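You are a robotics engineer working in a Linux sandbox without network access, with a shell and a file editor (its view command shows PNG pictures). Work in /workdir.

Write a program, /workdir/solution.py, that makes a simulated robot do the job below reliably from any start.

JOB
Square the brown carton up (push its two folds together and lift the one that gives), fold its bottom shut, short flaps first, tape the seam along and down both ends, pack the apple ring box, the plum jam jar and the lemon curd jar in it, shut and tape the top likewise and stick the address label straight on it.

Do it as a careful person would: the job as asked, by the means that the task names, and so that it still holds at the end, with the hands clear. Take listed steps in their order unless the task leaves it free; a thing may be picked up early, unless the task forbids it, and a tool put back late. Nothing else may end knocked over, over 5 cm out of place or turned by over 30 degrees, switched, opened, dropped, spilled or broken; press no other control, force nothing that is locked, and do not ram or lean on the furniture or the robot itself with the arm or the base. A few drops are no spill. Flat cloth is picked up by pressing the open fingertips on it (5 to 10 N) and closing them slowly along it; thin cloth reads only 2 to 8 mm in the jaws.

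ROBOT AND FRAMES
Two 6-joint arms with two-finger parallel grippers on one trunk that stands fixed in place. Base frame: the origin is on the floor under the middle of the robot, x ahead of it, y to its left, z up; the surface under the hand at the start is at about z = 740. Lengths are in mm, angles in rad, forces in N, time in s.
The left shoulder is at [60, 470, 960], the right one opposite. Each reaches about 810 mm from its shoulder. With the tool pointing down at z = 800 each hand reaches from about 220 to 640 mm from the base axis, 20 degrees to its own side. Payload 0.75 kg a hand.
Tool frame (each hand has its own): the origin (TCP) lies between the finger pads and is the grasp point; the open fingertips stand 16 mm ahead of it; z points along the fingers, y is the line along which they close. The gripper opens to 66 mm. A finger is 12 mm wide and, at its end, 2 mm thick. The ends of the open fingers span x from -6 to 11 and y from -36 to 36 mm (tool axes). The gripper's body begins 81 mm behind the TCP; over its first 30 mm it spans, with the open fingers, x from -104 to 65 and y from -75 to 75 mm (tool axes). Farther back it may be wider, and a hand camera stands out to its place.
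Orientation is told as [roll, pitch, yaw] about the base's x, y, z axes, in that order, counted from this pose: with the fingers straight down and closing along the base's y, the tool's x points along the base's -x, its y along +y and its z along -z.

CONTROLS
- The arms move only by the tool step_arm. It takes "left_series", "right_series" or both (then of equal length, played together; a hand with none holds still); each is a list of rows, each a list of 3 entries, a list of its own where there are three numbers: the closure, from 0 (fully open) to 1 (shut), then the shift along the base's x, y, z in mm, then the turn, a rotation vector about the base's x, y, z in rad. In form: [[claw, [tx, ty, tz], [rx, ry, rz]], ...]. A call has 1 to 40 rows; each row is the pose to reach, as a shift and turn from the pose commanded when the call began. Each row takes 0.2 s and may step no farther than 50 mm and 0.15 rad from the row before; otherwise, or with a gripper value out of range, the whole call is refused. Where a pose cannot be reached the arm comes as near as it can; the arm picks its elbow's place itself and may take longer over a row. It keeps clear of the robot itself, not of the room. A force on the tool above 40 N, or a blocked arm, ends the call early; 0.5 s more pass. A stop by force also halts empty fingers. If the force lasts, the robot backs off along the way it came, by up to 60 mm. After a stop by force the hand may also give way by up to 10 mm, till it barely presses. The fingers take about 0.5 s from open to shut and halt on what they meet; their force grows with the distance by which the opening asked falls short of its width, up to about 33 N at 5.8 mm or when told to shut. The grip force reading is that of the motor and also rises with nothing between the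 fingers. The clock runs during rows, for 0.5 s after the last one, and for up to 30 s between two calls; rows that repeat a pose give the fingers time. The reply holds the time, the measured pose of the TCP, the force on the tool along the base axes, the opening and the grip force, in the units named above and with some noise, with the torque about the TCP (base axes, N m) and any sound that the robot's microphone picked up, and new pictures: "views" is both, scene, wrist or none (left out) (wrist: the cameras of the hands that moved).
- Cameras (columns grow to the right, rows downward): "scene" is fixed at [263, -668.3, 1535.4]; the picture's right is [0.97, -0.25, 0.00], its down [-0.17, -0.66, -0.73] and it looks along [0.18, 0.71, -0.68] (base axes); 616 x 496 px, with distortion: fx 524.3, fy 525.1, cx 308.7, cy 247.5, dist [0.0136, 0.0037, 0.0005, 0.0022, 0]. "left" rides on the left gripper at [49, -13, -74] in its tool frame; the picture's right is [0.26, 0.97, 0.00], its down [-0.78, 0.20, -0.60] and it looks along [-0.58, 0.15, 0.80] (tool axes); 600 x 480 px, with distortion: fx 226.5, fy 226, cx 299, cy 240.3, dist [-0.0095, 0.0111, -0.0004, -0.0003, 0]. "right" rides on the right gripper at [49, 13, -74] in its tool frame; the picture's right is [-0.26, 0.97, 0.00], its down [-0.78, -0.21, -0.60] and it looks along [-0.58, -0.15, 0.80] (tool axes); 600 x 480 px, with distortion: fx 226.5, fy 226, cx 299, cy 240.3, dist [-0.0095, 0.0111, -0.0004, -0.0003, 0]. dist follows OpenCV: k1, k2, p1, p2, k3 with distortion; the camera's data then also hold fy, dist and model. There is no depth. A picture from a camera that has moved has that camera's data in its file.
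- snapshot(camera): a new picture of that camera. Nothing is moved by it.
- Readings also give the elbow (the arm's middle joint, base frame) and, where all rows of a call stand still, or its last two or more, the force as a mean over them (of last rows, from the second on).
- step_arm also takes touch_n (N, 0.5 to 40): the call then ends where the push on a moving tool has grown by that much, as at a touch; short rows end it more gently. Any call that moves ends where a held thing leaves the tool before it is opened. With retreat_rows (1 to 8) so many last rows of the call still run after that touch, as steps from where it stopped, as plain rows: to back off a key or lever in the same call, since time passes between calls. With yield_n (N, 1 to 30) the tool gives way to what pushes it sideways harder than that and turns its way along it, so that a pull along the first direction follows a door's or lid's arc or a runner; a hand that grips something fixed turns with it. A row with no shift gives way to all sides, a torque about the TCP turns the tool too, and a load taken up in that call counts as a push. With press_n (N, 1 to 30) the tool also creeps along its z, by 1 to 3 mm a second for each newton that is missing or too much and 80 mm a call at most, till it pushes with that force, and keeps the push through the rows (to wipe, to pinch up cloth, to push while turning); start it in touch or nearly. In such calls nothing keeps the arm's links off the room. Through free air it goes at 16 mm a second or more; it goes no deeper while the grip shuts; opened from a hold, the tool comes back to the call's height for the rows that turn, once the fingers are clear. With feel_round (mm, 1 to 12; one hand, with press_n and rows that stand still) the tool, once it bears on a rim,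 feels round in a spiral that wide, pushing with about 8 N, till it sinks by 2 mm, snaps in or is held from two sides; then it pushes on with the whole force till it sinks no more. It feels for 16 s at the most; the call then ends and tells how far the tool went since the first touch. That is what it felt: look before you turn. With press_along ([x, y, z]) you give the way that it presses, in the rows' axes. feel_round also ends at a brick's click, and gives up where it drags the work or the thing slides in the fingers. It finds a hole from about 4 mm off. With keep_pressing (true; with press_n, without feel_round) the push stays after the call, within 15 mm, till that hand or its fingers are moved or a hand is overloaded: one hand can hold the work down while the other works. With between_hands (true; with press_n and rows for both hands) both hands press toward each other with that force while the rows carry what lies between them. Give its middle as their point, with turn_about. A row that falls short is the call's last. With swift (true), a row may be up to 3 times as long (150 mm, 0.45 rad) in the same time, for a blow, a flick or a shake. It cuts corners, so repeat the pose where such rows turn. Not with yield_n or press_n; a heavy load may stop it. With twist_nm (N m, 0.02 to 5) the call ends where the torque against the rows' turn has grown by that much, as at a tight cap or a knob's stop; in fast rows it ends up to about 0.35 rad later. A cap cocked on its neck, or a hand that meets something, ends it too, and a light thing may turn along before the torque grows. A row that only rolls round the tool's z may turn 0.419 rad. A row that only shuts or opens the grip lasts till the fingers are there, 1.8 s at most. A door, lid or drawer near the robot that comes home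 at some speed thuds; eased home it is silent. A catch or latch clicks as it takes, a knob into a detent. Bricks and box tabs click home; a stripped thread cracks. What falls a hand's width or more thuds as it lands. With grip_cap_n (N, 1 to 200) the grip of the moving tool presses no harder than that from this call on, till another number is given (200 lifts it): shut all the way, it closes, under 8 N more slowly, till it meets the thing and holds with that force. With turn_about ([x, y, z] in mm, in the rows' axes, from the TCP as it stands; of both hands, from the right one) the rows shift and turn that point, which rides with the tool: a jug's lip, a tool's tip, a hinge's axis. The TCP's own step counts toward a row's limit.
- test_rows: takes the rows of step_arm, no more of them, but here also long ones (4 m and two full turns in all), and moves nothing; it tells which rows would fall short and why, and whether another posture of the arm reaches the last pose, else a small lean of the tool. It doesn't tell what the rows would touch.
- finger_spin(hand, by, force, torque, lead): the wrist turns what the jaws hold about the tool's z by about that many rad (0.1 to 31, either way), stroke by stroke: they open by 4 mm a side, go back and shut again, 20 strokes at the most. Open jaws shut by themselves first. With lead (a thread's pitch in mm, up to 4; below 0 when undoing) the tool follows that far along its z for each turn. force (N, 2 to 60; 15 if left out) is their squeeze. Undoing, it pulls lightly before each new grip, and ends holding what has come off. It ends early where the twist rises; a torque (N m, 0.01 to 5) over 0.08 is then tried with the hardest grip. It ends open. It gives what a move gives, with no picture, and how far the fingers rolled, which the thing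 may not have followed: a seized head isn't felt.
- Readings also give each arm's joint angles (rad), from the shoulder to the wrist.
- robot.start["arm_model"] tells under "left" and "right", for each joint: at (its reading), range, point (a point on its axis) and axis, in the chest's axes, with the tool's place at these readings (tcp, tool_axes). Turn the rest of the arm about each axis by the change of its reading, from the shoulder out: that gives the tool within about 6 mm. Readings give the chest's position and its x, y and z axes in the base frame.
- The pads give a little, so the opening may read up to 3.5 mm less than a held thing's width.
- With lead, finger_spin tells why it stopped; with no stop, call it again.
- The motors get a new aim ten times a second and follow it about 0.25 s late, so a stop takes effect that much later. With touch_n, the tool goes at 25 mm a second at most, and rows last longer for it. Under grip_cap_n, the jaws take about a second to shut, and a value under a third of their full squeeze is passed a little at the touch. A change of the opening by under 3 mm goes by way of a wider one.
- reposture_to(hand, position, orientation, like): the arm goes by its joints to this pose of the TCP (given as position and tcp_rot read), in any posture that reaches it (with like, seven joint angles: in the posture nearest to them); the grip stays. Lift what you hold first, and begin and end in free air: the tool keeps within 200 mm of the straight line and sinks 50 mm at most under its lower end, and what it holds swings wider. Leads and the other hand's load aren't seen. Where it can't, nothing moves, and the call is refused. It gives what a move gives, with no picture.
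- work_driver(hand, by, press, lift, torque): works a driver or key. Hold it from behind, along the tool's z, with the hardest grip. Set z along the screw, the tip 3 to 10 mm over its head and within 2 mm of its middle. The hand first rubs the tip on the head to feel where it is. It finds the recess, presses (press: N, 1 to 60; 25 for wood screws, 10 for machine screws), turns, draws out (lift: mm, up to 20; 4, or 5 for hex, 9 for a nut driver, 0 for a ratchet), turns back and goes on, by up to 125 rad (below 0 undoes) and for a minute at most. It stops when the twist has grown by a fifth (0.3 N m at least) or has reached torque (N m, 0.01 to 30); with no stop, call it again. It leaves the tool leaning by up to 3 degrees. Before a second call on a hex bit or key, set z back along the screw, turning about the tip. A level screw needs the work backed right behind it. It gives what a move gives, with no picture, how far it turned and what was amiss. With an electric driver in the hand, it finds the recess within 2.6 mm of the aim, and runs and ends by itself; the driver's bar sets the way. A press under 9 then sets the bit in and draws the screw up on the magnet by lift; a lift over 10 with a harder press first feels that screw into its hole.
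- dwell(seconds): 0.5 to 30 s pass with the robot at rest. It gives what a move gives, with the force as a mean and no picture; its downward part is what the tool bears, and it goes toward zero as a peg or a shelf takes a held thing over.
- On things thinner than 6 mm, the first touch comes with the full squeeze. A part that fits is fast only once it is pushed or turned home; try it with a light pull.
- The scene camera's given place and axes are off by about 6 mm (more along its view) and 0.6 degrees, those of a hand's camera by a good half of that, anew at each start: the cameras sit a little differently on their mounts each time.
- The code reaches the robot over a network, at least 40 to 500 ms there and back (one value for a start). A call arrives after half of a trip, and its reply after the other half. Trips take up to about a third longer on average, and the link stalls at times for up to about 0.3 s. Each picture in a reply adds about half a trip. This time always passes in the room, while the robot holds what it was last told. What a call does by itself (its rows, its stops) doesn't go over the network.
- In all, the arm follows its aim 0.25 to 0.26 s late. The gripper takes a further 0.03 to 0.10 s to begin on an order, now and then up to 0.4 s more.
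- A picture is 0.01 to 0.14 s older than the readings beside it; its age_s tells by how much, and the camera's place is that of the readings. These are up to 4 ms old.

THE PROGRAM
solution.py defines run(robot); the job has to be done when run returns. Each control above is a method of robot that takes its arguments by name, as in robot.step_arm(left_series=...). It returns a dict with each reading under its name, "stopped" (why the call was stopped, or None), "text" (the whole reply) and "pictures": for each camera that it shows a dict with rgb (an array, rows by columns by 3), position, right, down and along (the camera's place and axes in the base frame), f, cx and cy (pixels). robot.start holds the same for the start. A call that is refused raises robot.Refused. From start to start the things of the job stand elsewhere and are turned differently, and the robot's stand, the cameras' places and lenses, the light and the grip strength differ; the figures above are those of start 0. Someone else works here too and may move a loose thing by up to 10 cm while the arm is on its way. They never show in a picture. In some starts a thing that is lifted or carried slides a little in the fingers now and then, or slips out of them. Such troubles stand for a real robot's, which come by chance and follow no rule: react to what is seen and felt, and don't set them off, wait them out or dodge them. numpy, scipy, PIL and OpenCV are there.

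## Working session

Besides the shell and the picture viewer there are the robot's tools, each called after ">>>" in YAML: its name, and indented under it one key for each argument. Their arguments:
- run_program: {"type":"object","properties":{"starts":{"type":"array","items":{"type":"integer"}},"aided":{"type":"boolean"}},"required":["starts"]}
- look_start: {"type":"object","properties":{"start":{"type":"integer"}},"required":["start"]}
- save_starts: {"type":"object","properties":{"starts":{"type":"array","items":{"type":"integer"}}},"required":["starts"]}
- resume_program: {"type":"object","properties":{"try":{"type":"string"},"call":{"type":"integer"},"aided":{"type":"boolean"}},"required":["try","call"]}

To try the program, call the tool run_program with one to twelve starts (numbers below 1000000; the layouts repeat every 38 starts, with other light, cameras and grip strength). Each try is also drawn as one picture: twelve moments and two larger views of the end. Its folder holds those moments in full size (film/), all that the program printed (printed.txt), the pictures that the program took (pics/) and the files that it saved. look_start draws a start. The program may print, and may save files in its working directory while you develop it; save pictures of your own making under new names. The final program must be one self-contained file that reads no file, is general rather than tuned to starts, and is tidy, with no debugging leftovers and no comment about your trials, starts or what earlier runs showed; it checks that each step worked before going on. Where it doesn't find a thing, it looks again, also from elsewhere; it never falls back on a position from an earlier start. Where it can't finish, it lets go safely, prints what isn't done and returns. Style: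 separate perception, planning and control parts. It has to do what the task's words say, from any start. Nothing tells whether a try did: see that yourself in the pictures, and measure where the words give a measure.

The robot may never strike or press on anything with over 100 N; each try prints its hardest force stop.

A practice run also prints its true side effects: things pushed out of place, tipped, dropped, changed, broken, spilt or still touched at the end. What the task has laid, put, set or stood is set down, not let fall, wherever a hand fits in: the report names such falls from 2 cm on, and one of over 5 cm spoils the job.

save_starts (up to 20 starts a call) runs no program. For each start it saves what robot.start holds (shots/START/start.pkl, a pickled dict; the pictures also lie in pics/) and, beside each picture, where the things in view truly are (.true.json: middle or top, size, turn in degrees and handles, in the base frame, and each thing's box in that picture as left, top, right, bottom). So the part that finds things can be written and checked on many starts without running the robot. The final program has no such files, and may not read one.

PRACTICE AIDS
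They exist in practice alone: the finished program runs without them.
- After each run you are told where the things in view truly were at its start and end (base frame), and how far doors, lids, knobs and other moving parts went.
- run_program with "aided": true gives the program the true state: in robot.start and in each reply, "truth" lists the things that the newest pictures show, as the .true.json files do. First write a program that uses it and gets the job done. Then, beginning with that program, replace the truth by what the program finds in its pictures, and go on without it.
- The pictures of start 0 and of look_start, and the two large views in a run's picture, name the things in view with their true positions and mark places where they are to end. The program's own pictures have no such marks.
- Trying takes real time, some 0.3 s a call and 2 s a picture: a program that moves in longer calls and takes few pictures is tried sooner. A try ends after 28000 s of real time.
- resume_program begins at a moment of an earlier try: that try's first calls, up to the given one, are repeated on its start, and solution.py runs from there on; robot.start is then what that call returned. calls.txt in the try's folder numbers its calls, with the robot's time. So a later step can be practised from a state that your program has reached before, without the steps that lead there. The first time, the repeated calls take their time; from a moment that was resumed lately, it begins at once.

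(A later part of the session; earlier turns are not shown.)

```bash
cd /workdir; cat src/6_job.py | head -700
```

```text
# =============================================================================
# The job
# =============================================================================

EVERY_WAY = np.ones(3)


def require(condition, complaint):
    if not condition:
        raise Trouble(complaint)


class Job:
    """The steps of the job, and the looks and moves that they share."""

    def __init__(self, robot):
        self.body = Body(robot)
        self.left, self.right = self.body.arms.values()
        self.scene = None
        self.in_hand = None    # the gun's pose in the right tool's frame, while it is held
        self.gun_home = None   # the place to which the gun goes back
        self.taken = None      # the arm that holds any other thing, and the pose at which it took it

    def steps(self):
        return [("find the things", self.survey),
                ("make room for the carton", self.make_room),
                ("square the carton up", self.square_up),
                ("stand the carton bottom up", self.roll),
                ("fold the bottom shut", self.fold_shut),
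                ("tape the bottom", self.tape),
                ("lay the carton down", self.roll),
                ("stand the carton upright", self.roll),
                ("pack the goods", self.pack_goods),
                ("fold the top shut", self.fold_shut),
                ("tape the top", self.tape),
                ("stick the label on", self.stick_label)]

    # ---- looking ------------------------------------------------------------

    def travel(self, arm, pose, *without, **options):
        self.body.travel(arm, pose, self.scene.solids(*without), **options)

    def space(self, arm, *without, closure=None):
        return self.body.space(arm, self.scene.solids(*without), closure)

    def pictures(self, *arms):
        return [self.body.snapshot(name) for name in ["scene"] + [arm.hand for arm in arms]]

    def rest(self, arm):
        """Draw a hand back to where it hides nothing and its camera has the work in view."""
        side = -arm.chain.sign
        pose = viewpoint(vec(105, -25 + 245 * side, 1085), vec(410, -90 + 100 * side, 820), -90 * side)
        self.travel(arm, pose, flipped=False, closure=0)

    def tour(self, arm, target, count, solids=None):
        """Pictures of a target from different sides."""
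        solids = solids or self.scene.solids()
        options = [option for distance in (330, 400)
                   for option in viewpoints(self.body.space(arm, solids, 0), target, distance, (8, 25, 42))]
        for _, pose in varied(options, arm.goal, count) if options else ():
            try:
                self.body.travel(arm, pose, solids, False, 0)
            except Unreachable:
                continue
            yield self.body.snapshot(arm.hand)

    def survey(self):
        """Calibrate the arms and cameras on the mat, and find the things round it."""
        first = self.pictures()
        mat = rough_mat(first)
        if mat is None:
            mat = rough_mat(self.pictures(self.left, self.right))
        require(mat is not None, "the mat is not in view")
        self.scene, views = Scene(mat), []
        unknown = [slab(0, 1000, -1200, 600, 830), slab(mat[0] + 200, 1000, mat[1] - 300, mat[1] + 300, 1005)]
        self.rest(self.right)
        for count in (6, 4):
            for arm in self.left, self.right:
                views += self.tour(arm, level(self.scene.mat, MAT), count, unknown)
                views += self.tour(arm, level(self.scene.mat - Y * 340 * arm.chain.sign, 780), 1, unknown)
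                self.rest(arm)
            views += self.pictures(self.left, self.right)
            errors, self.scene.mat, marks = calibrate(views + first, rough_mat(views + first))
            good = [view.name for view, found in zip(views, marks) if found > 60]
            if min(good.count(hand) for hand in HANDS) >= 5:
                break
        else:
            raise Trouble("the cameras could not be calibrated")
        self.body.calibrate(errors)
        for name in (FLAT_CARTON, GUN, LABEL, *GOODS):
            self.search(name, views)

    def find_anywhere(self, name, views, spare=0):
        middle, half = self.scene.region(name)
        return find(views, name, middle, half + spare, self.scene.mat)

    def search(self, name, views):
        """Find a thing anywhere on its part of the table, looking from more sides if need be."""
        place = self.find_anywhere(name, views)
        arm = self.right if name in (FLAT_CARTON, GUN) else self.left
        for count in 3, 5:
            if place is None:
                if not self.body.other(arm).push.any():
                    self.rest(self.body.other(arm))
                views = list(self.tour(arm, level(self.scene.region(name)[0], 780), count))
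                self.rest(arm)
                place = self.find_anywhere(name, views + self.pictures(), 100)
        require(place is not None, f"the {name} is not to be seen")
        self.scene.places[name] = place

    def find_near(self, name, views, half=25):
        place = self.scene.places[name]
        return find(views, name, level(place, 0), half, self.scene.mat, place)

    def look_again(self, name, *arms):
        """Find a thing anew from where the hands are; tells how far it is from where it was."""
        before, views = self.scene.places[name], self.pictures(*arms)
        place = self.find_near(name, views)
        if place is None:
            self.search(name, views)
            return np.inf
        self.scene.places[name] = place
        return gone(name, before, place)

    def shows_elsewhere(self, name, views, half=110):
        """Whether a thing is seen at another place, which is then noted; a hidden thing keeps its place."""
        place = self.find_near(name, views)
        if place is None:
            place = self.find_near(name, views, half)
        if place is None or gone(name, self.scene.places[name], place) < 12:
            return False
        self.scene.places[name] = place
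        return True

    def look_round(self):
        """Draw both hands back and see whether the things still are where they were."""
        self.rest(self.right)
        self.rest(self.left)
        views = self.pictures(self.left, self.right)
        for name in list(self.scene.places):
            self.shows_elsewhere(name, views)

    def look_at_carton(self, *arms, free=(), held=False):
        """Find the opened carton anew and tell how far it went; free hands may be moved for that.

        A carton that a hand holds cannot have gone far, so it keeps its place if it is hard to see.
        """
        before, views, best = self.scene.carton, self.pictures(*arms), (0, None)
        for span, arm in [(24, None), (45 if held else 120, None)] + [(120, arm) for arm in free]:
            if arm:
                views = list(self.tour(arm, before.middle, 2))
                self.rest(arm)
                views += self.pictures()
            carton, found = find_carton(views, before, span)
            best = max(best, (found.share * (found.count > 40), carton), key=lambda option: option[0])
            if best[0] > (0.5 if span < 40 else 0.46):
                break
        if best[0] > 0.41:
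            self.scene.carton = best[1]
        else:
            require(held, "the carton is not to be seen as it should be")
        return norm(np.subtract(self.scene.carton[:3], before[:3]))

    # ---- moving the goods ---------------------------------------------------

    def spaces(self, closure=0):
        return {arm.hand: self.space(arm, closure=closure) for arm in (self.left, self.right)}

    def reach_for(self, arm, name, toward, hold):
        """Bring the open hand just over one of the goods: the pose that grips it, or None if it has moved."""
        places = self.scene.places
        self.rest(self.body.other(arm))
        self.travel(arm, moved(grasp(name, places[name], toward, hold), Z * 70), flipped=False, closure=0, margin=20)
        if self.look_again(name, arm) > 12:
            return None
        if name == APPLES:
            toward += wrapped(places[name][2] - toward, 180)
        pose = grasp(name, places[name], toward, hold)
        arm.go(moved(pose, Z * 30), step=14)
        arm.settle(1)
        if self.shows_elsewhere(name, self.pictures(arm), 50):
            arm.shift(Z * 40)
            return None
        return pose

    def transfer(self, arm, name, toward, hold, bring):
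        """Take one of the goods and set it down at the pose over which it is brought; False if that failed."""
        pose = self.reach_for(arm, name, toward, hold)
        if pose is None:
            return False
        place = self.scene.places.pop(name)
        thing = solid(name, place)
        balls = [[*(thing.centre + thing.R[:, 0] * s - pose.p) @ pose.R, 44]
                 for s in ([-32, 0, 32] if name == APPLES else [0])]
        try:
            with suppress(Stopped):
                arm.go(pose, step=6)
                arm.grip(1)
            if not 40 < arm.gap < 56:
                raise Slipped(f"the {name} is not between the fingers")
            arm.carry(0.15, (thing.centre - pose.p) @ pose.R, balls, ZERO)
            self.taken = arm, pose
            arm.go(moved(pose, Z * 30), step=8)
            self.set_down(arm, bring())
            return True
        except Slipped:
            self.taken = None
            arm.grip(0)
            arm.shift(Z * 40)
            if not (self.scene.carton and self.scene.carton.is_under(arm.pose.p)):
                self.scene.places[name] = place
                self.look_again(name, arm)
            return False

    def set_down(self, arm, pose):
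        """Let a thing down and open the hand; if it has slid in the fingers, it may land early."""
        self.taken = None
        arm.let_go()
        with suppress(Stopped):
            arm.go(pose, step=4)
        arm.grip(0, hold=2, least=4)

    def carry(self, arm, pose, height):
        """Carry what is held to a pose, in straight lines by way of a height if that can be done."""
        space = self.space(arm)
        for extra, drawn_in in itertools.product((0, 50), (0, 40, 80)):
            way = [Pose(level(p + unit(FLAT * (arm.chain.shoulder - p)) * drawn_in, height + extra), R)
                   for p, R in (arm.aim, pose)]
            if space.allows([arm.aim, *way, pose], -30) and space.allows(way, 8):
                with suppress(Unreachable):
                    return arm.go(*way, pose, step=20)
        return self.travel(arm, pose, flipped=False, margin=15)

    def move(self, plan):
        """Move one of the goods on the table, unless it is not where the plan takes it to be."""
        def bring():
            self.carry(arm, moved(pose, Z * 30), 905)
            arm.settle(1.5, 1)
            return pose

        name, arm = plan.name, self.body.arms[plan.hand]
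        on_mat = (np.abs(plan.place - self.scene.mat)[:2] < MAT_HALF + 10).all()
        pose = moved(grasp(name, plan.place, plan.end_heading, plan.hold._replace(cant=0)), Z * 2 * on_mat)
        if self.transfer(arm, name, plan.start_heading, plan.hold, bring):
            arm.shift(Z * 70, step=12)
            self.scene.places[name] = plan.place
            self.look_again(name, arm)

    def pack_goods(self):
        """Pack with the right hand; the left one brings what is beyond its reach."""
        scene = self.scene
        for attempt in range(20):
            waiting = [name for name in GOODS if name in scene.places]
            if not waiting:
                return
            self.look_round()
            self.centre_carton(30)
            spaces = self.spaces()
            ready = {name: grasp_headings(scene, spaces[RIGHT], name, scene.places[name], PACKING_HOLD)
                     for name in waiting}
            name = next((name for name in waiting if ready[name]), None)
            if name is None:
                waiting.sort(key=lambda name: norm(scene.places[name][:2] - (310, 60)))
                plan = (first_move(scene, spaces, [(plan_relay, name) for name in waiting])
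                        or first_move(scene, spaces, [(plan_parking, name) for name in waiting]))
                require(plan, f"the {waiting[0]} is out of reach")
                self.move(plan)
            else:
                self.put_in(name, ready[name][0])
        raise Trouble("the goods could not be picked up")

    def put_in(self, name, toward):
        """Pack one of the goods: the box at the carton's near end, the jars side by side at the far one."""
        def over(inward, height):
            return in_carton(self.scene.carton, name, end, side, inward, height)

        def bring():
            self.carry(arm, over(20, 200), 1010)
            if self.look_at_carton(self.left, arm) > 1:
                arm.go(over(20, 200))
            arm.settle(1.5, 1)
            arm.go(over(12, 60), step=14)
            arm.go(over(1, 20), step=8)
            return over(0, -2)

        arm, end = self.right, -1 if name == APPLES else 1
        side = -1 if {JAM, CURD} & set(self.scene.places) == {name} else 1
        if self.transfer(arm, name, toward, PACKING_HOLD, bring):
            arm.go(over(4, 30), step=6)
            arm.go(over(19, 150), step=15)
            arm.shift(Z * 30)

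    # ---- squaring -----------------------------------------------------------

    def make_room(self):
        """Move the goods that are in the way, and slide the flat carton to where both hands reach it."""
        scene = self.scene
        for attempt in range(14):
            self.look_round()
            plan, move = plan_room(scene, self.spaces(0.4), self.spaces())
            if move:
                self.move(move)
            elif plan.place is scene.places[FLAT_CARTON]:
                return
            else:
                self.slide_flat_carton(plan.place, plan.toward)
        raise Trouble("the flat carton is out of reach")

    def slide_flat_carton(self, goal, toward):
        """Press on the flat carton and draw it along, unless it is not where it was."""
        def on_top(place, height):
            return {hand: [pose] for hand, pose in on_flat_carton(place, height, toward).items()}

        body, start = self.body, self.scene.places[FLAT_CARTON]
        arms = [body.arms[hand] for hand in on_top(start, 0)]
        for arm in arms:
            self.travel(arm, *on_top(start, 60)[arm.hand], flipped=False, closure=len(arms) - 1, margin=15)
        if self.look_again(FLAT_CARTON, self.left, self.right) > 12:
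            return
        start = self.scene.places[FLAT_CARTON]
        body.go(on_top(start, 8), step=15)
        body.go(on_top(start, 0), {arm.hand: -Z * 7 for arm in arms}, least=4)
        pushes = {arm.hand: unit_rows(on_top(goal, 0)[arm.hand][0].p - arm.aim.p) * 2.5 - Z * 7 for arm in arms}
        for share in (0.3, 0.6, 0.85, 1):
            body.go(on_top(start + (goal - start) * share, 0), pushes, step=6, least=3, learn=FLAT)
< truncated lines 328-406 >
...------------------

    def reach_for_walls(self, poses_for, flipped, closure):
        """Bring both hands near the long walls, to poses that follow the carton as it is seen."""
        for attempt in range(4):
            for hand, pose in poses_for(self.scene.carton).items():
                self.travel(self.body.arms[hand], pose, flipped=flipped, closure=closure, margin=20)
            if self.look_at_carton(self.left, self.right) < 10:
                return
        raise Trouble("the carton does not stay in its place")

    def clamp(self, poses, n, force, **options):
        self.body.go({hand: [step[hand] for step in poses] for hand in HANDS},
                     {LEFT: -n * force, RIGHT: n * force}, **options)

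    def trim_together(self, mask):
        """Trim away what both hands miss in the mean, which leaves their squeeze as it is."""
        miss = (self.left.miss() + self.right.miss()) / 2
        for arm in self.left, self.right:
            arm.trim = np.clip(arm.trim + mask * miss, -25, 25)

    def roll(self):
        """Clamp the carton by its long walls and roll it a quarter turn away from the robot."""
        rolls = self.scene.carton.rolls
        ahead, above, first, last_tilt = ((0, 42, -90, 65), (-5, 15, -80, 50), (-18, 50, -90, 42))[rolls]

        def hold(carton):
            return carton.middle + carton.e * ahead + Z * above

        def wall(carton):
            return 82 + (0 if rolls % 2 else 100 * abs(sin(carton.skew)))

        if rolls == 1:
            self.centre_carton(45)
        else:
            self.look_at_carton(self.left, self.right, free=(self.right, self.left))
        self.reach_for_walls(lambda c: clamping(hold(c) + Z * 30, c.yaw, first, wall(c) + 36, 65), True, 0.2)
        carton = self.scene.carton
        after = Carton(*self.scene.spot(rolls + 1), 0, rolls + 1, carton.bottom, carton.top)
        start = hold(carton)
        end = after.middle + after.e * above - Z * ahead
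        self.clamp([clamping(start, carton.yaw, first, wall(carton) + 18, 65)], carton.n, 0, step=15)
        self.trim_together(EVERY_WAY)
        self.clamp([clamping(start, carton.yaw, first, 82, 65)], carton.n, 0, step=8)
        self.clamp([clamping(start, carton.yaw, first, 82, 65)], carton.n, 7, least=4)
        require(150 < norm(self.left.tip - self.right.tip) < 190, "the carton is not between the hands")

        def rolled(share, height):
            return clamping(level(start + (end - start) * share, height), carton.yaw + (after.yaw - carton.yaw) * share,
                            first + 90 * share, 82, 65 + (last_tilt - 65) * share)

        top = 945 if rolls else 955
        self.clamp([rolled(i / 9, top + min(0, end[2] + 40 - top) * max(0, i - 5) / 4) for i in range(10)],
                   after.n, 7, step=12)
        for height in range(32, -33, -8):
            self.trim_together(FLAT * (height > 10))
            self.clamp([rolled(1, end[2] + height)], after.n, 7, step=6)
            borne = -(self.left.miss()[2] + self.right.miss()[2]) / 2
            if height == 32:
                unborne = borne
            elif borne - unborne > 4:
                break
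        self.clamp([rolled(1, end[2] + height + 5)], after.n, 0, least=3)
        self.scene.carton = after
        self.leave_walls()

    def leave_walls(self):
        e, n = self.scene.carton.e, self.scene.carton.n
        for out, shift, step in (28, ZERO, 8), (45, Z * 70 - e * 10, 25):
            self.body.go({LEFT: [moved(self.left.aim, shift + n * out)],
                          RIGHT: [moved(self.right.aim, shift - n * out)]}, step=step)

    def centre_carton(self, tolerance):
        """Find the standing carton and, if it is too far off, slide it to the work spot between both hands."""
        def hold(carton, up=0, half_gap=82):
            return clamping(carton.middle + Z * (up + (-25 if carton.rolls == 1 else 25)), carton.yaw, 0, half_gap, 50)

        goal = self.scene.spot(self.scene.carton.rolls)
        for attempt in range(4):
            self.look_at_carton(self.left, self.right, free=(self.right, self.left))
            off = goal - self.scene.carton[:3]
            if norm(off[:2]) < tolerance and abs(off[2]) < tolerance / 3:
                return
            self.reach_for_walls(lambda c: hold(c, 30, 125), False, 0)
            start = carton = self.scene.carton
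            self.clamp([hold(carton, 0, 100)], carton.n, 0, step=15)
            self.clamp([hold(carton)], carton.n, 6, step=5)
            for share in (0.3, 0.6, 0.9, 1, 1):
                carton = Carton(*(start[:3] + (goal - start[:3]) * share), *start[3:])
                self.clamp([hold(carton)], carton.n, 6, step=8)
                self.trim_together(EVERY_WAY * 0.7)
            self.clamp([hold(carton)], carton.n, 0, least=3)
            self.scene.carton = carton
            self.leave_walls()
        raise Trouble("the carton could not be moved to where the hands reach it")

    # ---- folding ------------------------------------------------------------

    def set_flaps(self, angles):
        self.scene.carton = self.scene.carton.with_flaps(angles)

    def fold_shut(self):
        """Fold the upper flaps in, short ones first; the left hand ends holding both long ones."""
        for half_gap in 78, 86, 94, None:
            self.centre_carton(22)
            if self.fold_near_flap():
                break
            require(half_gap, "the short flaps do not give")
            self.spread_long_flaps(half_gap)
        self.fold_far_flap()
        self.fold_left_flap()
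        self.fold_right_flap()
        self.hand_over()

    def spread_long_flaps(self, half_gap):
        """Bend the long flaps outward from inside, since they block the short ones if they lean in."""
        def inside(carton, up, out):
            return clamping(carton.rim - carton.e * 40 + Z * up, carton.yaw, 0, out, 40)

        self.rest(self.right)
        self.reach_for_walls(lambda c: inside(c, 125, 55), False, 1)
        carton = self.scene.carton
        for up, out, force in (92, 42, 0), (62, 42, 0), (60, half_gap, -4), (62, 60, 0), (125, 70, 0):
            self.clamp([inside(carton, up, out)], carton.n, force, step=8, learn=EVERY_WAY * (up > 90))
        self.rest(self.right)
        self.rest(self.left)

    def fold_near_flap(self):
        """Fold the near flap and press on it, while the right hand backs the carton up; False if it is blocked."""
        body, left, right = self.body, self.left, self.right
        for attempt in range(4):
            carton = self.scene.carton
            self.travel(left, moved(at_near_flap(carton, 0), Z * 5 - carton.e * 35), flipped=False, closure=1)
            self.travel(right, moved(at_far_flap(carton, 0, 55), Z * 50 + carton.e * 15), flipped=False, closure=0)
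            if self.look_at_carton(left, right) < 10:
                break
            self.rest(right)
            self.centre_carton(22)
        carton = self.scene.carton
        e = carton.e
        clear = {LEFT: [moved(at_near_flap(carton, 0), -e * 10)], RIGHT: [moved(at_far_flap(carton, 0, 55), e * 12)]}
        body.go(clear, step=8, learn=EVERY_WAY)
        for near, far, force in (0, 0, 0), (14, 12, 4), (30, 24, 4), (46, 32, 3.5), (60, 34, 2.5), (74, 32, 1.5):
            body.go({LEFT: [at_near_flap(carton, near)], RIGHT: [at_far_flap(carton, far, 55)]},
                    {LEFT: e * force - Z * 6 * sin(near), RIGHT: -e * force}, step=8, learn=EVERY_WAY * (near < 65))
            if near < 40 and (left.miss() - right.miss()) @ e > 14:
                left.trim = right.trim = ZERO
                body.go(clear, {LEFT: ZERO, RIGHT: ZERO}, step=8)
                body.go({LEFT: [moved(left.aim, Z * 5 - e * 25)], RIGHT: [moved(right.aim, Z * 55)]}, step=15)
                return False
        left.trim = left.trim * FLAT
        body.go({LEFT: [at_near_flap(carton, 95)], RIGHT: [at_far_flap(carton, 24, 55)]},
                {LEFT: -Z * 20, RIGHT: ZERO}, step=4)
        self.set_flaps({NEAR_FLAP: 103, FAR_FLAP: None})
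        require(left.tip[2] < carton.rim[2] + 5, "the near flap is not down")
        right.shift(e * 18 + Z * 20, step=10)
        return True

    def fold_far_flap(self):
        """Fold the far flap with one right finger; the other one comes to rest on the near flap."""
        left, right = self.left, self.right
        self.look_at_carton(left, right, held=True)
        carton = self.scene.carton
        e = carton.e
        right.trim = ZERO
        for clear in 22, 10:
            right.go(moved(at_far_flap(carton, 14), e * clear), step=8, learn=EVERY_WAY)
        for angle in 16, 30, 44, 58, 72, 84:
            right.go(at_far_flap(carton, angle), push=-3 * (e * cos(angle) + Z * sin(angle)),
                     step=8, learn=EVERY_WAY, most=12)
        right.trim = right.trim * FLAT
        right.go(at_far_flap(carton, 100), push=-Z * 18, step=4, least=3)
        self.set_flaps({FAR_FLAP: 103})
        require(right.tip[2] < carton.rim[2] + 5, "the far flap is not down")
        left.go(moved(left.aim, Z * 35 - e * 30), push=ZERO, step=8)
        left.shift(Z * 40 - e * 70)

    def fold_left_flap(self):
        """Push the left flap over with one finger, which then stays on it, and draw the right hand out."""
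        body, left, right = self.body, self.left, self.right

        def over(angle, radius):
            return at_left_flap(self.scene.carton, angle, radius)

        n = self.scene.carton.n
        self.travel(left, moved(over(0, 73), n * 30 + Z * 9), flipped=False, closure=0, margin=15)
        self.look_at_carton(left, right, held=True)
        left.go(moved(over(0, 73), n * 10), step=10, learn=EVERY_WAY)
        for angle, radius, bearing in (2, 73, 18), (16, 73, 18), (32, 72, 18), (46, 52, 14), (62, 42, 14):
            if angle == 46:
                self.set_flaps({LEFT_FLAP: None})
                self.look_at_carton(left, right, held=True)
            body.go({LEFT: [over(angle, radius)], RIGHT: [right.aim]},
                    {LEFT: -n * 4 * cos(angle) - Z * (1.5 + 4 * sin(angle)),
                     RIGHT: n * 2.5 * cos(angle) - Z * bearing}, step=8)
            left.trim = np.clip(left.trim + 0.6 * left.miss(), -15, 15)
        require(norm(left.miss()) < 14, "the left flap does not fold")
        body.go({LEFT: [over(*stage) for stage in ((68, 39), (74, 38), (80, 37), (86, 36))],
                 RIGHT: [moved(right.aim, Z * up - n * back) for up, back in ((20, 15), (45, 19), (72, 22), (100, 25))]},
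                {LEFT: -Z * 8, RIGHT: ZERO}, step=7)
        left.trim = left.trim * FLAT
        left.go(over(90, 36), push=-Z * 20, least=3)
        self.set_flaps({NEAR_FLAP: None, FAR_FLAP: None, LEFT_FLAP: 93})
        require(left.tip[2] < self.scene.carton.rim[2] + 45, "the left flap is not down")

    def fold_right_flap(self):
        right = self.right

        def over(angle, inward):
            c = self.scene.carton
            return tip(behind_flap(c.rim - c.n * (106 - inward), c.n, 66, angle), lean(c.n, 35))

        n = self.scene.carton.n
        self.travel(right, moved(over(0, 0), -n * 31 + Z * 4), flipped=False, closure=0.4)
        self.look_at_carton(self.left, right, held=True)
        for stage in (0, 0), (15, 3), (30, 5), (45, 5), (60, 5):
            right.go(over(*stage), push=n * 3 - Z * 2, step=8, learn=EVERY_WAY, most=15)
        for angle in 75, 88:
            right.go(over(angle, 5), push=-Z * 6, step=8, learn=EVERY_WAY, most=15)
        require(right.tip[2] < self.scene.carton.rim[2] + 15, "the right flap is not down")
        self.set_flaps(dict(enumerate(SHUT)))

    def hand_over(self):
        """Put the left fingertips on both long flaps, near the robot, and free the right hand."""
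        left, right = self.left, self.right
        self.look_at_carton(left, right, held=True)
        carton = self.scene.carton
        n, R = carton.n, lean(heading(carton.yaw - 35), 50)
        point = carton.rim - carton.e * 32 - n * 2 + Z * 8
        left.trim = ZERO
        left.go(moved(left.aim, Z * 75 + n * 25), push=ZERO, step=12)
        above = tip(point + n * 45 + Z * 85, R)
        left.go(steeper_between(left.aim, above), above)
        for aside, up in (28, 56), (12, 28), (0, 5):
            left.go(tip(point + n * aside + Z * up, R), push=-Z * 3, step=8, learn=EVERY_WAY)
        left.trim = left.trim * FLAT
        left.go(tip(point - Z * 4, R), push=-Z * 22, least=3)
        right.go(moved(right.aim, Z * 80 - n * 40), push=ZERO, step=12)
        require(left.tip[2] < carton.rim[2] + 16, "the long flaps are not down")

    # ---- taping -------------------------------------------------------------

    def tape(self):
        """Tape the upper seam, with a fresh grip on the gun for each try, and put the gun back."""
        arm, taped = self.right, False
        self.gun_home = None
        for attempt in range(6):
            try:
                if self.take_gun() and not taped:
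                    taped = self.run_tape()
                self.put_gun_back()
                if taped:
                    break
            except Slipped:
                self.in_hand = None
                arm.grip(0.3)
                arm.shift(Z * 50)
                self.look_again(GUN, arm)
        require(taped, "the tape does not run unbroken from end to end")
        self.rest(self.left)
        self.rest(self.right)
        self.look_at_carton(self.left, self.right)

    def reach_for_gun(self):
        """Bring the open hand just over the gun's handle; tells the pose that grips it."""
        def grip(near=None):
            return at_gun(arm.chain, self.scene.places[GUN], inverse(GUN_GRIP), near)

        arm = self.right
        for attempt in range(5):
            self.travel(arm, moved(grip(), Z * 70), flipped=False, closure=0.3, margin=20)
            if self.look_again(GUN, arm) < 12 and trace(arm.chain, [arm.aim, grip(arm.goal)], False) is not None:
                arm.go(moved(grip(arm.goal), Z * 35), step=12, learn=EVERY_WAY)
                if not self.shows_elsewhere(GUN, self.pictures(arm), 50):
                    return grip(arm.goal)
                arm.shift(Z * 35)
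        raise Trouble("the tape gun does not stay in its place")

    def take_gun(self):
        """Pick the gun up; False if it sits badly in the hand."""
        arm, pose = self.right, self.reach_for_gun()
        with suppress(Stopped):
            arm.go(pose, step=8)
            arm.settle(1)
        arm.grip(1)
        self.hold_gun(inverse(GUN_GRIP))
        arm.shift(Z * 25, step=6)
        if self.gun_home is None:
            self.gun_home = self.scene.places[GUN]
        seated = self.gun_is_seated()
        arm.shift(Z * 45, step=15)
        return seated

    def hold_gun(self, in_hand):
        balls = np.array([(34, 10, 0, 58), (*ROLLER, 30), (100, -35, 0, 30), (-130, -16, 0, 22), (-90, -16, 0, 22)])
```

```bash
cd /workdir; sed -n 700,910p src/6_job.py
```

```text
        balls = np.array([(34, 10, 0, 58), (*ROLLER, 30), (100, -35, 0, 30), (-130, -16, 0, 22), (-90, -16, 0, 22)])
        balls[:, :3] = in_hand.p + balls[:, :3] @ in_hand.R.T
        self.in_hand = in_hand
        self.right.carry(0.3, in_hand.p + in_hand.R @ vec(30, -5, 0), balls, in_hand.p + in_hand.R @ ROLLER)

    def look_at_gun(self):
        """Measure how the gun sits in the hand; False if it is not to be seen there."""
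        in_hand = find_gun_in_hand(self.body.snapshot(RIGHT), self.in_hand)
        if in_hand is not None:
            self.hold_gun(in_hand)
        return in_hand is not None

    def gun_is_seated(self):
        if not (15 < self.right.gap < 30 and self.look_at_gun()):
            return False
        p, R = inverse(self.in_hand)
        return norm(p - GUN_GRIP.p) < 12 and np.degrees(norm(spin_of(R @ GUN_GRIP.R.T))) < 13

    def put_gun_back(self):
        arm = self.right
        self.look_at_gun()
        if self.gun_home is not None:
            self.scene.places[GUN] = self.gun_home
        self.travel(arm, moved(at_gun(arm.chain, self.scene.places[GUN], self.in_hand), Z * 70), GUN, flipped=False)
        self.look_at_gun()
        pose = at_gun(arm.chain, self.scene.places[GUN], self.in_hand, arm.goal)
        arm.go(moved(pose, Z * 20), step=15, learn=EVERY_WAY)
        arm.lower(pose)
        arm.grip(0.3)
        self.in_hand = None
        arm.shift(Z * 70, step=15)
        if self.look_again(GUN, arm) > 30:
            raise Slipped("the tape gun is not back in its place")

    def roller_at(self, along, up, slant):
        """Pose that has the roller's axis that far along the seam and above it."""
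        carton = self.scene.carton
        R = gun_axes(carton, slant)
        return compose(Pose(carton.rim + carton.e * along + Z * (2 + up) - R @ ROLLER, R), inverse(self.in_hand))

    def roll_to(self, along, up, slant, facing=None, force=0, drag=0, **options):
        """Move the roller, pressing on a face whose normal is that far from the upright."""
        arm, carton = self.right, self.scene.carton
        normal = ZERO if facing is None else carton.e * sin(facing) + Z * cos(facing)
        load = normal * force - np.cross(normal, carton.n) * drag
        across = gun_axes(carton, slant) @ unit(vec(36, 180, 0))
        give = 0.55 * load + 2.9 * across * (across @ load)
        arm.go(moved(self.roller_at(along, up, slant), -give), push=-load, **{"step": 5, **options})
        miss = arm.miss()
        miss = miss - normal * (normal @ miss) if facing in (None, 0, 90, -90) else carton.n * (carton.n @ miss)
        arm.trim = np.clip(arm.trim + 0.7 * miss, -15, 15)

    def roll_along(self, start, end, facing, force):
        """Roll from one place (along, up, slant) to another; tells what was heard of the tape: rips and snaps."""
        heard = len(self.body.sounds)
        for place in np.linspace(start, end, 2 + int(norm(np.subtract(end, start)[:2]) / 9.5))[1:]:
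            self.roll_to(*place, facing, force, 2)
        return [sound for sound in self.body.sounds[heard:] if sound in ("rip", "snap")]

    def step_aside(self):
        """Move the left fingertips, if they still are on the seam, to the left flap's crease."""
        left, carton = self.left, self.scene.carton
        if (left.tip - carton.rim) @ carton.n > 35:
            return
        aside = tip(carton.rim + carton.n * 62 - carton.e * 10 + Z * 2, lean(heading(carton.yaw - 75), 50))
        left.go(moved(left.aim, Z * 30), push=ZERO, least=2)
        left.trim = ZERO
        left.go(steeper_between(left.aim, moved(aside, Z * 35)), moved(aside, Z * 35), closure=1, step=15, learn=FLAT)
        left.go(aside, push=-Z * 18, step=8)

    def run_tape(self):
        """Lay tape up the far wall, along the seam and down the near wall; True if it went on in one piece."""
        arm, sounds, roll_to, roll_along = self.right, self.body.sounds, self.roll_to, self.roll_along
        self.travel(arm, self.roller_at(145, 30, 0), GUN, flipped=False, margin=20)
        if not self.gun_is_seated():
            return False
        self.look_at_carton(self.left, arm, held=True)
        arm.go(self.roller_at(135, -50, 0), step=10, learn=EVERY_WAY)
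        roll_to(126, -50, 0)
        roll_to(120.5, -50, 0, 90, 6, least=4, hold=3)
        far_wall = roll_along((120.5, -50, 0), (120.5, -4, 0), 90, 6)
        sounds.clear()
        roll_to(121, 8, 0, 90, 1, 2, least=3)
        roll_to(118, 24, -2, least=3)
        self.look_at_gun()
        roll_to(98, 22, -4, least=3)
        roll_to(98, 12, -4, 0, 10, least=3)
        if "rip" not in roll_along((98, 12, -4), (56, 12, -6), 0, 10):
            roll_to(90, 60, -4)
            return False
        self.step_aside()
        roll_along((56, 12, -6), (-94, 12, -10), 0, 10)
        roll_to(-108, 13, -22, 0, 5, 2, least=3)
        roll_to(-130, 10, -42, least=3)
        roll_to(-132, -10, -58, least=3)
        self.look_at_gun()
        roll_to(-120.5, -10, -58, -90, 6, 2, least=4)
        whole = "snap" not in sounds
        near_wall = roll_along((-120.5, -10, -58), (-120.5, -56, -59), -90, 6)
        sounds.clear()
        for stage in (-120.5, -56, -50), (-120.5, -56, -44), (-121.5, -56, -38):
            if "snap" not in sounds:
                roll_to(*stage, -90, 6)
        roll_to(-145, -56, -46)
        arm.go(self.roller_at(-150, 50, -46), step=10)
        if not (whole and far_wall[-1:] == near_wall[:1] == ["rip"]
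                and seam_is_taped(self.pictures(), self.scene.carton)):
            return False
        self.left.go(moved(self.left.aim, vec(0, 60, 70)), push=ZERO)
        return True

    # ---- labelling ----------------------------------------------------------

    def take_label(self):
        """Pinch the label's free end and pull it off its feeder; tells from how far aside the hand came."""
        left, places = self.left, self.scene.places
        for attempt in range(4):
            self.rest(self.right)
            self.search(LABEL, list(self.tour(left, level(places[LABEL], 815), 1)) + self.pictures())
            plan = plan_label(self.space(left, LABEL, closure=0.6), places[LABEL])
            require(plan, "the label is out of reach")
            above, near, grip, *pulls = label_way(places[LABEL], *plan)
            self.travel(left, above, flipped=True, closure=0.6, margin=15)
            if not self.shows_elsewhere(LABEL, self.pictures(self.right)):
                break
        else:
            raise Trouble("the label does not stay in its place")
        left.go(near, step=8)
        left.settle()
        left.go(grip, step=6)
        left.settle()
        left.grip(1)
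        self.taken = left, grip
        left.go(*pulls, step=6)
        return plan[1]

    def stick_label(self):
        """Lay the label along the left top flap with the left hand and dab it down with the right one."""
        def over(along, up):
            c = scene.carton
            return label_grip(c.rim + c.n * 41 + c.e * along + Z * (2 + up), c.e, 17, aside)

        scene, left, right = self.scene, self.left, self.right
        self.centre_carton(25)
        for attempt in range(3):
            aside = self.take_label()
            self.travel(left, over(-28, 75), flipped=True)
            views = self.pictures(right)
            place = self.find_near(LABEL, views, 110)
            if place is None or not label_lies_at(views, place):
                break
        else:
            raise Trouble("the label does not come off its feeder")
        self.look_at_carton(right, held=True)
        left.go(over(-28, 70))
        left.settle(1)
        for stage in (-29, 50), (-34, 35), (-38, 20), (-40, 11):
            left.go(over(*stage), step=5, learn=EVERY_WAY)
        carton = scene.carton

        def dab(along, across=0):
            pose = tip(carton.rim + carton.n * (41 + across) + carton.e * along + Z * 2, lean(carton.n, 20))
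            right.go(moved(pose, Z * 14), step=12, learn=FLAT)
            right.go(pose, push=-Z * 8, step=4, least=3)
            right.go(moved(pose, Z * 14), push=ZERO, least=2)

        self.travel(right, tip(carton.rim + carton.n * 41 + carton.e * 42 + Z * 40, lean(carton.n, 20)), closure=1)
        dab(42)
        dab(10)
        left.grip(0.85, hold=3)
        self.taken = None
        left.shift(-carton.e * 8 + Z, -carton.e * 25 + Z * 5, step=4)
        left.shift(-carton.e * 5 + Z * 60 + carton.n * 50)
        self.rest(left)
        for spot in (-20, 0), (-48, 24), (-48, -24), (48, -24), (48, 24):
            dab(*spot)
        right.shift(Z * 60)
        views = list(self.tour(right, carton.rim, 1))
        self.rest(right)
        stuck = find(views + self.pictures(), STUCK_LABEL, carton.rim, 80, scene.mat)
        require(stuck is not None, "the label is not to be seen on the carton")
        require(abs(wrapped(stuck[2] - carton.yaw, 180)) < 8, "the label is not straight")

    def give_up(self):
        """Put back what is held and draw both hands away, as far as that can be done."""
        def lift(arm):
            arm.go(moved(arm.pose, Z * 60), push=ZERO, step=10)

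        def put_back(arm, pose):
            self.travel(arm, moved(pose, Z * 40))
            self.set_down(arm, pose)
            lift(arm)

        moves = [lambda: lift(self.right), lambda: lift(self.left),
                 lambda: self.in_hand and self.put_gun_back(), lambda: self.taken and put_back(*self.taken),
                 lambda: self.rest(self.right), lambda: self.rest(self.left)]
        for move in moves if self.scene else ():
            with suppress(Trouble, self.body.robot.Refused):
                move()


def run(robot):
    job = Job(robot)
    steps = job.steps()
    for i, (_, step) in enumerate(steps):
        try:
            step()
        except (Trouble, robot.Refused) as trouble:
            print(f"Stopped: {trouble}. Not done: {', '.join(what for what, _ in steps[i:])}.")
            return job.give_up()
    print("The carton is packed, taped and labelled.")
```

```bash
cd /workdir; cat src/5_control.py
```

```text
# =============================================================================
# Control
# =============================================================================

FRICTION = np.radians(vec(0.08, 0.66, 0.40, 0.18, 0.20, 0.15))   # by which each joint trails
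SOFTNESS = np.radians(vec(0.95, 0.17, 0.12, 0.70, 0.60, 2.00))   # rad for a N m at each joint
OPENING = 66.0

Row = namedtuple("Row", "command closure goal way push")


class Arm:
    """One arm: where it is, where it was sent, and what it carries and presses with."""

    def __init__(self, body, hand, reply):
        self.body, self.hand = body, hand
        self.nominal = self.chain = Chain(hand)
        self.mount = np.zeros(6)
        self.let_go()
        self.read(reply)
        self.closure = float(np.clip(1 - self.gap / OPENING, 0, 1))
        self.start_over()

    def read(self, reply):
        def reading(name):
            return np.array(reply[f"{self.hand}_{name}"], float)

        self.read_pose = Pose(reading("position"),
                              Rotation.from_euler("xyz", reading("tcp_rot")).as_matrix() @ DOWN)
        coarse = np.delete(reading("joint angles"), 2)
        fine = self.nominal.nearest(self.read_pose, coarse)
        self.q = fine if fine is not None and np.abs(fine - coarse).max() < 0.05 else coarse
        self.force, self.gap = reading("wrist_force"), float(reading("finger_gap"))

    def start_over(self):
        """Take the present posture as the one that was asked for."""
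        self.goal, self.way, self.push, self.trim = self.q, np.zeros(6), ZERO, ZERO
        self.aim, self.command = self.pose, self.command_for(self.q, self.way, ZERO)
        self.astray = True

    def calibrate(self, errors):
        self.chain, self.mount = Chain(self.hand, errors[:6], errors[6:9]), errors[9:]
        self.aim = self.chain.pose(self.goal)

    def carry(self, mass, centre, balls=(), point=FINGERTIP[2] * Z):
        """Note a load (kg), its covering balls and the point that presses; tool frame."""
        self.load, self.held, self.point = (mass, centre), np.reshape(balls, (-1, 4)), point

    def let_go(self):
        self.carry(0.0, ZERO)

    @property
    def pose(self):
        return self.chain.pose(self.q)

    @property
    def flipped(self):
        return bool(self.goal[4] < 0)

    @property
    def tip(self):
        p, R = self.pose
        return p + R[:, 2] * FINGERTIP[2]

    def miss(self):
        """From where the pressing point is to where it should be."""
        pose = self.pose
        return self.aim.p - pose.p + (self.aim.R - pose.R) @ self.point

    def shape(self, closure=None):
        gap = self.gap if closure is None else OPENING * (1 - closure)
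        return np.vstack([gripper_balls(self.hand, gap), self.held])

    def balls(self):
        middles, radii = self.chain.balls(self.q, self.shape())
        return middles[0], radii

    def command_for(self, q, way, push):
        """Pose to command so that the soft joints come to rest at q while pressing with push."""
        elbow, wrist, p, R = self.nominal.links(q + np.vstack([np.zeros(6), np.eye(6) * 1e-5]))
        moment = (0.97 * elbow + 0.46 * wrist + 0.115 * (wrist + R[..., 2] * 45)
                  + 0.6 * (wrist + R @ vec(-12, 0, 105)) + self.load[0] * (p + R @ self.load[1])
                  - 0.165 * elbow)
        work = 9.81 * moment[:, 2] + (p + R @ self.point) @ push
        torque = (work[1:] - work[0]) / 1e-5 / 1000
        return self.nominal.pose(q + FRICTION * way + SOFTNESS * torque)

    def go(self, *poses, push=None, closure=None, **options):
        """Move along straight lines; see Body.go."""
        return self.body.go({self.hand: list(poses)}, {self.hand: push}, {self.hand: closure}, **options)

    def shift(self, *shifts, **options):
        return self.go(*[moved(self.aim, d) for d in shifts], **options)

    def grip(self, closure, hold=4, **options):
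        return self.go(self.aim, closure=closure, hold=hold, **options)

    def lower(self, pose):
        """Let a load down onto what is under a pose, in small steps until it is borne."""
        self.go(moved(pose, Z * 10), step=5)
        height, force = self.miss()[2], self.force[2]
        try:
            for rest in range(7, -9, -3):
                self.go(moved(pose, Z * rest))
                if height - self.miss()[2] > 3 or self.force[2] - force > 8:
                    break
        except Stopped:
            if self.pose.p[2] > pose.p[2] + 15:
                raise
        self.let_go()

    def settle(self, tolerance=0.7, rounds=2):
        """Trim away what the model of the joints has missed."""
        for _ in range(rounds):
            if np.abs(self.miss()).max() > tolerance:
                self.trim = np.clip(self.trim + self.miss(), -20, 20)
                self.go(self.aim)


class Body:
    """Both arms and the link to the robot."""

    def __init__(self, robot):
        self.robot, self.reply = robot, robot.start
        self.arms = {hand: Arm(self, hand, robot.start) for hand in HANDS}
        self.scene_errors = np.zeros(6)
        self.sounds = []

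    def take(self, reply):
        self.reply = reply
        for arm in self.arms.values():
            arm.read(reply)

    def calibrate(self, errors):
        self.scene_errors = errors["scene"]
        for hand, arm in self.arms.items():
            arm.calibrate(errors[hand])

    def other(self, arm):
        return self.arms[LEFT if arm.hand == RIGHT else RIGHT]

    def view_of(self, name, picture):
        blockers = np.vstack([np.column_stack(arm.balls()) for arm in self.arms.values()])
        blockers[:, 3] += 10 * (blockers[:, 3] >= 30)    # the links' corners stand out
        view = View(name, picture, blockers, self.arms.get(name))
        if name in self.arms:
            chain = self.arms[name].chain
            return view.corrected(np.r_[chain.offsets, chain.shoulder - Chain(name).shoulder,
                                        self.arms[name].mount])
        return view.corrected(self.scene_errors)

    def snapshot(self, name):
        self.take({**self.reply, **self.robot.snapshot(camera=name)})
        return self.view_of(name, self.reply["pictures"][name])

    def go(self, poses, pushes=None, closures=None, step=30, least=1, hold=1, learn=None, most=25):
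        """Move hands along straight lines through their poses, in step with each other.

        The pushes are reached at the end and then stay.  With learn, a mask over
        the base's axes, what is missed at the end is added to the later moves.
        """
        goals = {hand: [] for hand in poses}
        for targets in itertools.zip_longest(*poses.values()):
            legs = {}
            for hand, target in zip(poses, targets):
                arm = self.arms[hand]
                start = arm.chain.pose(goals[hand][-1] if goals[hand] else arm.goal)
                legs[hand] = start, start if target is None else moved(target, arm.trim)
            far = max(max(norm(b.p - a.p) / step, norm(spin_of(b.R @ a.R.T)) / min(0.1, step / 80))
                      for a, b in legs.values())
            count = max(int(np.ceil(far - 1e-6)), least, 1)
            for (hand, (a, b)), i in itertools.product(legs.items(), range(count)):
                arm, pose = self.arms[hand], between(a, b, (i + 1) / count)
                q = arm.chain.solve(pose, arm.flipped)
                if arm.chain.room(q) < 0 or np.abs(q - (goals[hand] or [arm.goal])[-1]).max() > 1:
                    raise Unreachable(f"the {hand} hand cannot get to {pose.p.round()}")
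                goals[hand].append(q)
        self.play(goals, pushes or {}, closures or {}, hold)
        for hand in poses:
            arm = self.arms[hand]
            arm.aim = poses[hand][-1]
            if learn is not None:
                arm.trim = np.clip(arm.trim + 0.8 * learn * arm.miss(), -most, most)

    def play(self, goals, pushes, closures, hold):
        """Send each hand through its list of postures."""
        rows = {}
        for hand, postures in goals.items():
            arm = self.arms[hand]
            push = arm.push if pushes.get(hand) is None else pushes[hand]
            closure = arm.closure if closures.get(hand) is None else closures[hand]
            rows[hand] = [Row(arm.command, arm.closure, arm.goal, arm.way, arm.push)]
            for i, q in enumerate(postures + postures[-1:] * hold):
                share, last = min(1, (i + 1) / len(postures)), rows[hand][-1]
                way = np.clip(last.way + (q - last.goal) / np.radians(0.12), -1, 1)
                force = arm.push + (push - arm.push) * share
                rows[hand].append(Row(arm.command_for(q, way, force),
                                      arm.closure + (closure - arm.closure) * share, q, way, force))
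        steps, i = list(zip(*rows.values())), 1
        while i < len(steps):
            pairs = list(zip(steps[i - 1], steps[i]))
            if any(norm(b.command.p - a.command.p) > 48
                   or norm(spin_of(b.command.R @ a.command.R.T)) > 0.145 for a, b in pairs):
                steps.insert(i, [b._replace(command=between(a.command, b.command, 0.5)) for a, b in pairs])
            else:
                i += 1
        for i in range(1, len(steps), 40):
            self.send(dict(zip(rows, zip(*steps[i:i + 40]))))

    def send(self, rows):
        series = {}
        for hand, part in rows.items():
            p, R = self.arms[hand].command
            series[hand + "_series"] = [[float(np.clip(row.closure, 0, 1)), (row.command.p - p).tolist(),
                                         spin_of(row.command.R @ R.T).tolist()] for row in part]
        idle = {arm: arm.read_pose for arm in self.arms.values() if arm.hand not in rows}
        self.take(self.robot.step_arm(**series))
        for heard in re.findall(r"heard: (.*)", self.reply["text"]):
            self.sounds += re.findall(r"\w+", heard)
        stopped = self.reply["stopped"]
        short = [hand for hand in rows if f"{hand} hand out of reach" in self.reply["text"]]
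        if stopped:
            self.take(self.robot.dwell(seconds=1))
        for hand, part in rows.items():
            arm = self.arms[hand]
            arm.command, arm.closure, arm.goal, arm.way, arm.push = part[-1]
            if stopped or hand in short:
                arm.start_over()
        for arm in idle if stopped else ():    # a stop lets the other hand go slack too
            arm.command = idle[arm]
            if arm.push.any():
                self.play({arm.hand: [arm.goal]}, {}, {}, 2)
        for arm in self.arms.values():
            if len(arm.held) and arm.gap < 10:
                arm.let_go()
                raise Slipped(f"the {arm.hand} hand has lost what it held")
        if stopped or short:
            raise Stopped(stopped or f"the {short[0]} hand fell short")

    def space(self, arm, boxes, closure=None):
        return Space(arm.chain, arm.shape(closure), boxes, self.other(arm).balls())

    def travel(self, arm, pose, boxes, flipped=None, closure=None, margin=25):
        """Go to a pose by a free route, with the wrist bent as it is unless told otherwise."""
        for bent in (arm.flipped, not arm.flipped) if flipped is None else (flipped,):
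            end = arm.chain.solve(pose, bent)
            if arm.chain.room(end) > 0:
                break
        else:
            raise Unreachable(f"the {arm.hand} hand cannot get to {pose.p.round()}")
        for attempt in range(3):
            try:
                self.follow(arm, self.space(arm, boxes, closure).route(arm.goal, end, margin, attempt), closure)
                break
            except Stopped:
                if attempt == 2:
                    raise
        if arm.astray:
            arm.command, arm.astray = arm.command_for(arm.q, arm.way, ZERO), False
            self.swing(arm, [end], closure)
        arm.aim, arm.trim = pose, ZERO

    def follow(self, arm, route, closure):
        pending, last = [], arm.goal
        for q in route:
            if q[4] * last[4] < 0:
                middle, reach = last[4] / (last[4] - q[4]), 0.25 / abs(last[4] - q[4])
                self.swing(arm, pending + [last + (q - last) * max(0, middle - reach)], closure)
                self.bend_over(arm, last + (q - last) * min(1, middle + reach))
                pending = []
            pending.append(q)
            last = q
        self.swing(arm, pending, closure)
        if np.abs(arm.q - last).max() > 0.2:
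            arm.start_over()
            raise Stopped(f"the {arm.hand} arm did not follow its route")

    def swing(self, arm, postures, closure=None):
        """Move the joints evenly from one posture to the next."""
        goals = [arm.goal]
        for q in postures:
            line = np.linspace(goals[-1], q, 40)
            _, _, p, _ = arm.chain.links(line)
            far = np.linalg.norm(np.diff(p, axis=0), axis=1).max() * 39
            count = max(far / 36, np.abs(q - goals[-1]).max() / 0.12, norm((q - goals[-1])[3:]) / 0.14)
            goals += list(np.linspace(goals[-1], q, int(count) + 2)[1:])
        self.play({arm.hand: goals[1:]}, {arm.hand: ZERO}, {arm.hand: closure}, 1)

    def bend_over(self, arm, q):
        """Pass the straight wrist, which rows of poses cannot be trusted to do."""
        command = arm.command_for(q, np.zeros(6), ZERO)
        try:
            self.take(self.robot.reposture_to(
                hand=arm.hand, position=command.p.tolist(), like=np.insert(q, 2, 0).tolist(),
                orientation=Rotation.from_matrix(command.R @ DOWN).as_euler("xyz").tolist()))
            arm.command, arm.goal, arm.way, arm.astray = command, q, np.zeros(6), False
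        except self.robot.Refused:
            self.swing(arm, [q])
        if np.abs(arm.q - q).max() > 0.3:
            arm.start_over()
            raise Stopped(f"the {arm.hand} wrist did not bend over")
```

```bash
cd /workdir; sed -n 326,408p src/6_job.py; ls data/081/136 data/081/115; cat tmp/keep.sh; cat tmp/L
```

```text
        for share in (0.3, 0.6, 0.85, 1):
            body.go(on_top(start + (goal - start) * share, 0), pushes, step=6, least=3, learn=FLAT)
        body.go({arm.hand: [Pose(arm.pose.p - arm.trim, arm.aim.R)] for arm in arms},
                {arm.hand: ZERO for arm in arms}, least=3)
        body.go({arm.hand: [moved(arm.aim, Z * 60)] for arm in arms})
        self.scene.places[FLAT_CARTON] = goal
        for arm in arms:
            self.rest(arm)
        self.look_again(FLAT_CARTON, self.left, self.right)

    def reach_for_folds(self):
        for attempt in range(5):
            self.make_room()
            for arm, pose in zip((self.left, self.right), at_folds(self.scene.places[FLAT_CARTON], 16, 70)):
                self.travel(arm, pose, flipped=False, closure=0.4, margin=15)
            if self.look_again(FLAT_CARTON, self.left, self.right) < 8:
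                return
        raise Trouble("the flat carton does not stay in its place")

    def square_up(self):
        """Open the flat carton past square, so that it springs back to it, and leave it on a short wall."""
        body, scene, left, right = self.body, self.scene, self.left, self.right

        def squeeze(crease, u, opened, rocked, force, *tilts):
            *poses, line = squeezing(crease, u, opened, rocked, tilts)
            body.go({LEFT: poses[:1], RIGHT: poses[1:]}, {LEFT: line * force, RIGHT: -line * force}, step=10)

        for height, force in (0, 16), (1.5, 17), (-1.5, 18), (3, 19), (0, 20), (-3, 20):
            self.reach_for_folds()
            place = scene.places[FLAT_CARTON]
            u = heading(place[2])
            crease = level(place, MAT) + u * 25
            with suppress(Stopped):
                self.lift_fold(place, 6.8 + height, force)
                squeeze(crease, u, 35, 3, 11, 15, 40)
                if 355 < norm(left.tip - right.tip) < 373:
                    break
            body.go({LEFT: [at_folds(place, 3, 0)[0]], RIGHT: [at_folds(place, 2, 9)[1]]}, step=8)
            body.go({hand: [pose] for hand, pose in zip(HANDS, at_folds(place, 14, 10))},
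                    {LEFT: ZERO, RIGHT: ZERO}, least=3)
            body.go({hand: [pose] for hand, pose in zip(HANDS, at_folds(place, 16, 70))})
        else:
            raise Trouble("the fold does not give")
        del scene.places[FLAT_CARTON]
        for stage in ((27, 12, 5, 16, 38), (45, 22, 8, 19, 35), (70, 27, 7, 23, 35), (100, 43, 6, 42, 38),
                      (135, 58, 8, 58, 46)):
            squeeze(crease, u, *stage)
        require(norm(left.tip - right.tip) < 185, "the carton slipped from between the hands")
        nearest = min(footprint(solid(name, scene.places[name]))[:, 1].min() for name in GOODS)
        spot = scene.spot(0)
        goal = vec(spot[0], min(spot[1] + 80, nearest - 62), MAT)
        for at, along in (crease + Z * 20, u), (goal + Z * 20, -Y), (goal, -Y):
            squeeze(at, along, 135, 58, 8, 58, 46)
        for stage in (125, 68, 3, 60, 52), (110, 75, 2, 60, 55), (100, 78, 0, 60, 55):
            squeeze(goal, -Y, *stage)
        right.shift(-Y * 35, step=10)
        body.go({LEFT: [moved(left.aim, vec(0, 35, 15))], RIGHT: [moved(right.aim, vec(0, -10, 60))]}, step=10)
        body.go({LEFT: [moved(left.aim, vec(-20, 60, 50))], RIGHT: [moved(right.aim, vec(-20, -50, 90))]})
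        scene.carton = Carton(goal[0] - 3, goal[1] - 84, 0, 7, 0, OPEN, OPEN)

    def lift_fold(self, place, height, force):
        """Push the folds together, the right fingertips in the crack of theirs, and lift that one."""
        body, left, right = self.body, self.left, self.right
        u = heading(place[2])
        body.go({hand: [pose] for hand, pose in zip(HANDS, at_folds(place, 13, 20))}, step=15, learn=FLAT)
        body.go({LEFT: [at_folds(place, 6, -4)[0]], RIGHT: [at_folds(place, 8, height)[1]]}, step=6)
        for attempt in range(3):
            if right.force[2] < 8:
                right.settle(0.6, 1)
            if right.force[2] >= 8:    # the fingertips are on the mat
                height, right.trim = right.tip[2] - MAT + 1.5, right.trim * FLAT
                right.go(at_folds(place, 8, height)[1], least=2)
        body.go({LEFT: [at_folds(place, 3, -4)[0]], RIGHT: [at_folds(place, 2, height)[1]]},
                {LEFT: u * 6, RIGHT: -u * 8}, least=4)
        for angle, share in (4, 0.75), (8, 1):
            line = u * cos(angle) + Z * sin(angle)
            fold = level(place, MAT + height) - u * 185 + line * 372
            body.go({LEFT: [left.aim], RIGHT: [tip(fold, right.aim.R)]},
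                    {LEFT: u * force * share * 0.7, RIGHT: -line * force * share}, step=8)

    # ---- moving the opened carton -------------------------------------------

    def reach_for_walls(self, poses_for, flipped, closure):
data/081/115:
750_right.png
786_right.png
788_scene.png
film.png
log.txt
printed.txt
views.pkl

data/081/136:
589_scene.png
590_left.png
591_right.png
film.png
log.txt
printed.txt
views.pkl
#!/bin/bash
for d in /workdir/runs/$1_start*; do n=${d##*start}; o=/workdir/data/$1/$n; mkdir -p $o; cp $d/log.txt $d/film.png $d/printed.txt $o/ 2>/dev/null; mv $d/views.pkl $o/ 2>/dev/null; for p in $(ls $d/pics/*.png | tail -3); do cp $p $o/; done; done
#!/bin/bash
# L run from-pattern : compact log
f=$(ls -d /workdir/runs/$1*/log.txt | head -1)
awk -v p="$2" 'p==""||$0~p{on=1} on' $f | sed -e ':a;N;$!ba;s/\n  *T / T/g' | sed -e 's/^  */ /; s/(np.float64([0-9.]*)//; s/(0, 0, 0, 0)/O/g; s/(90, 90, 90, 90)/S/g; s/ lw=\(8[7-9]\|9[0-3]\)\b//' | cut -c1-${W:-220}
```

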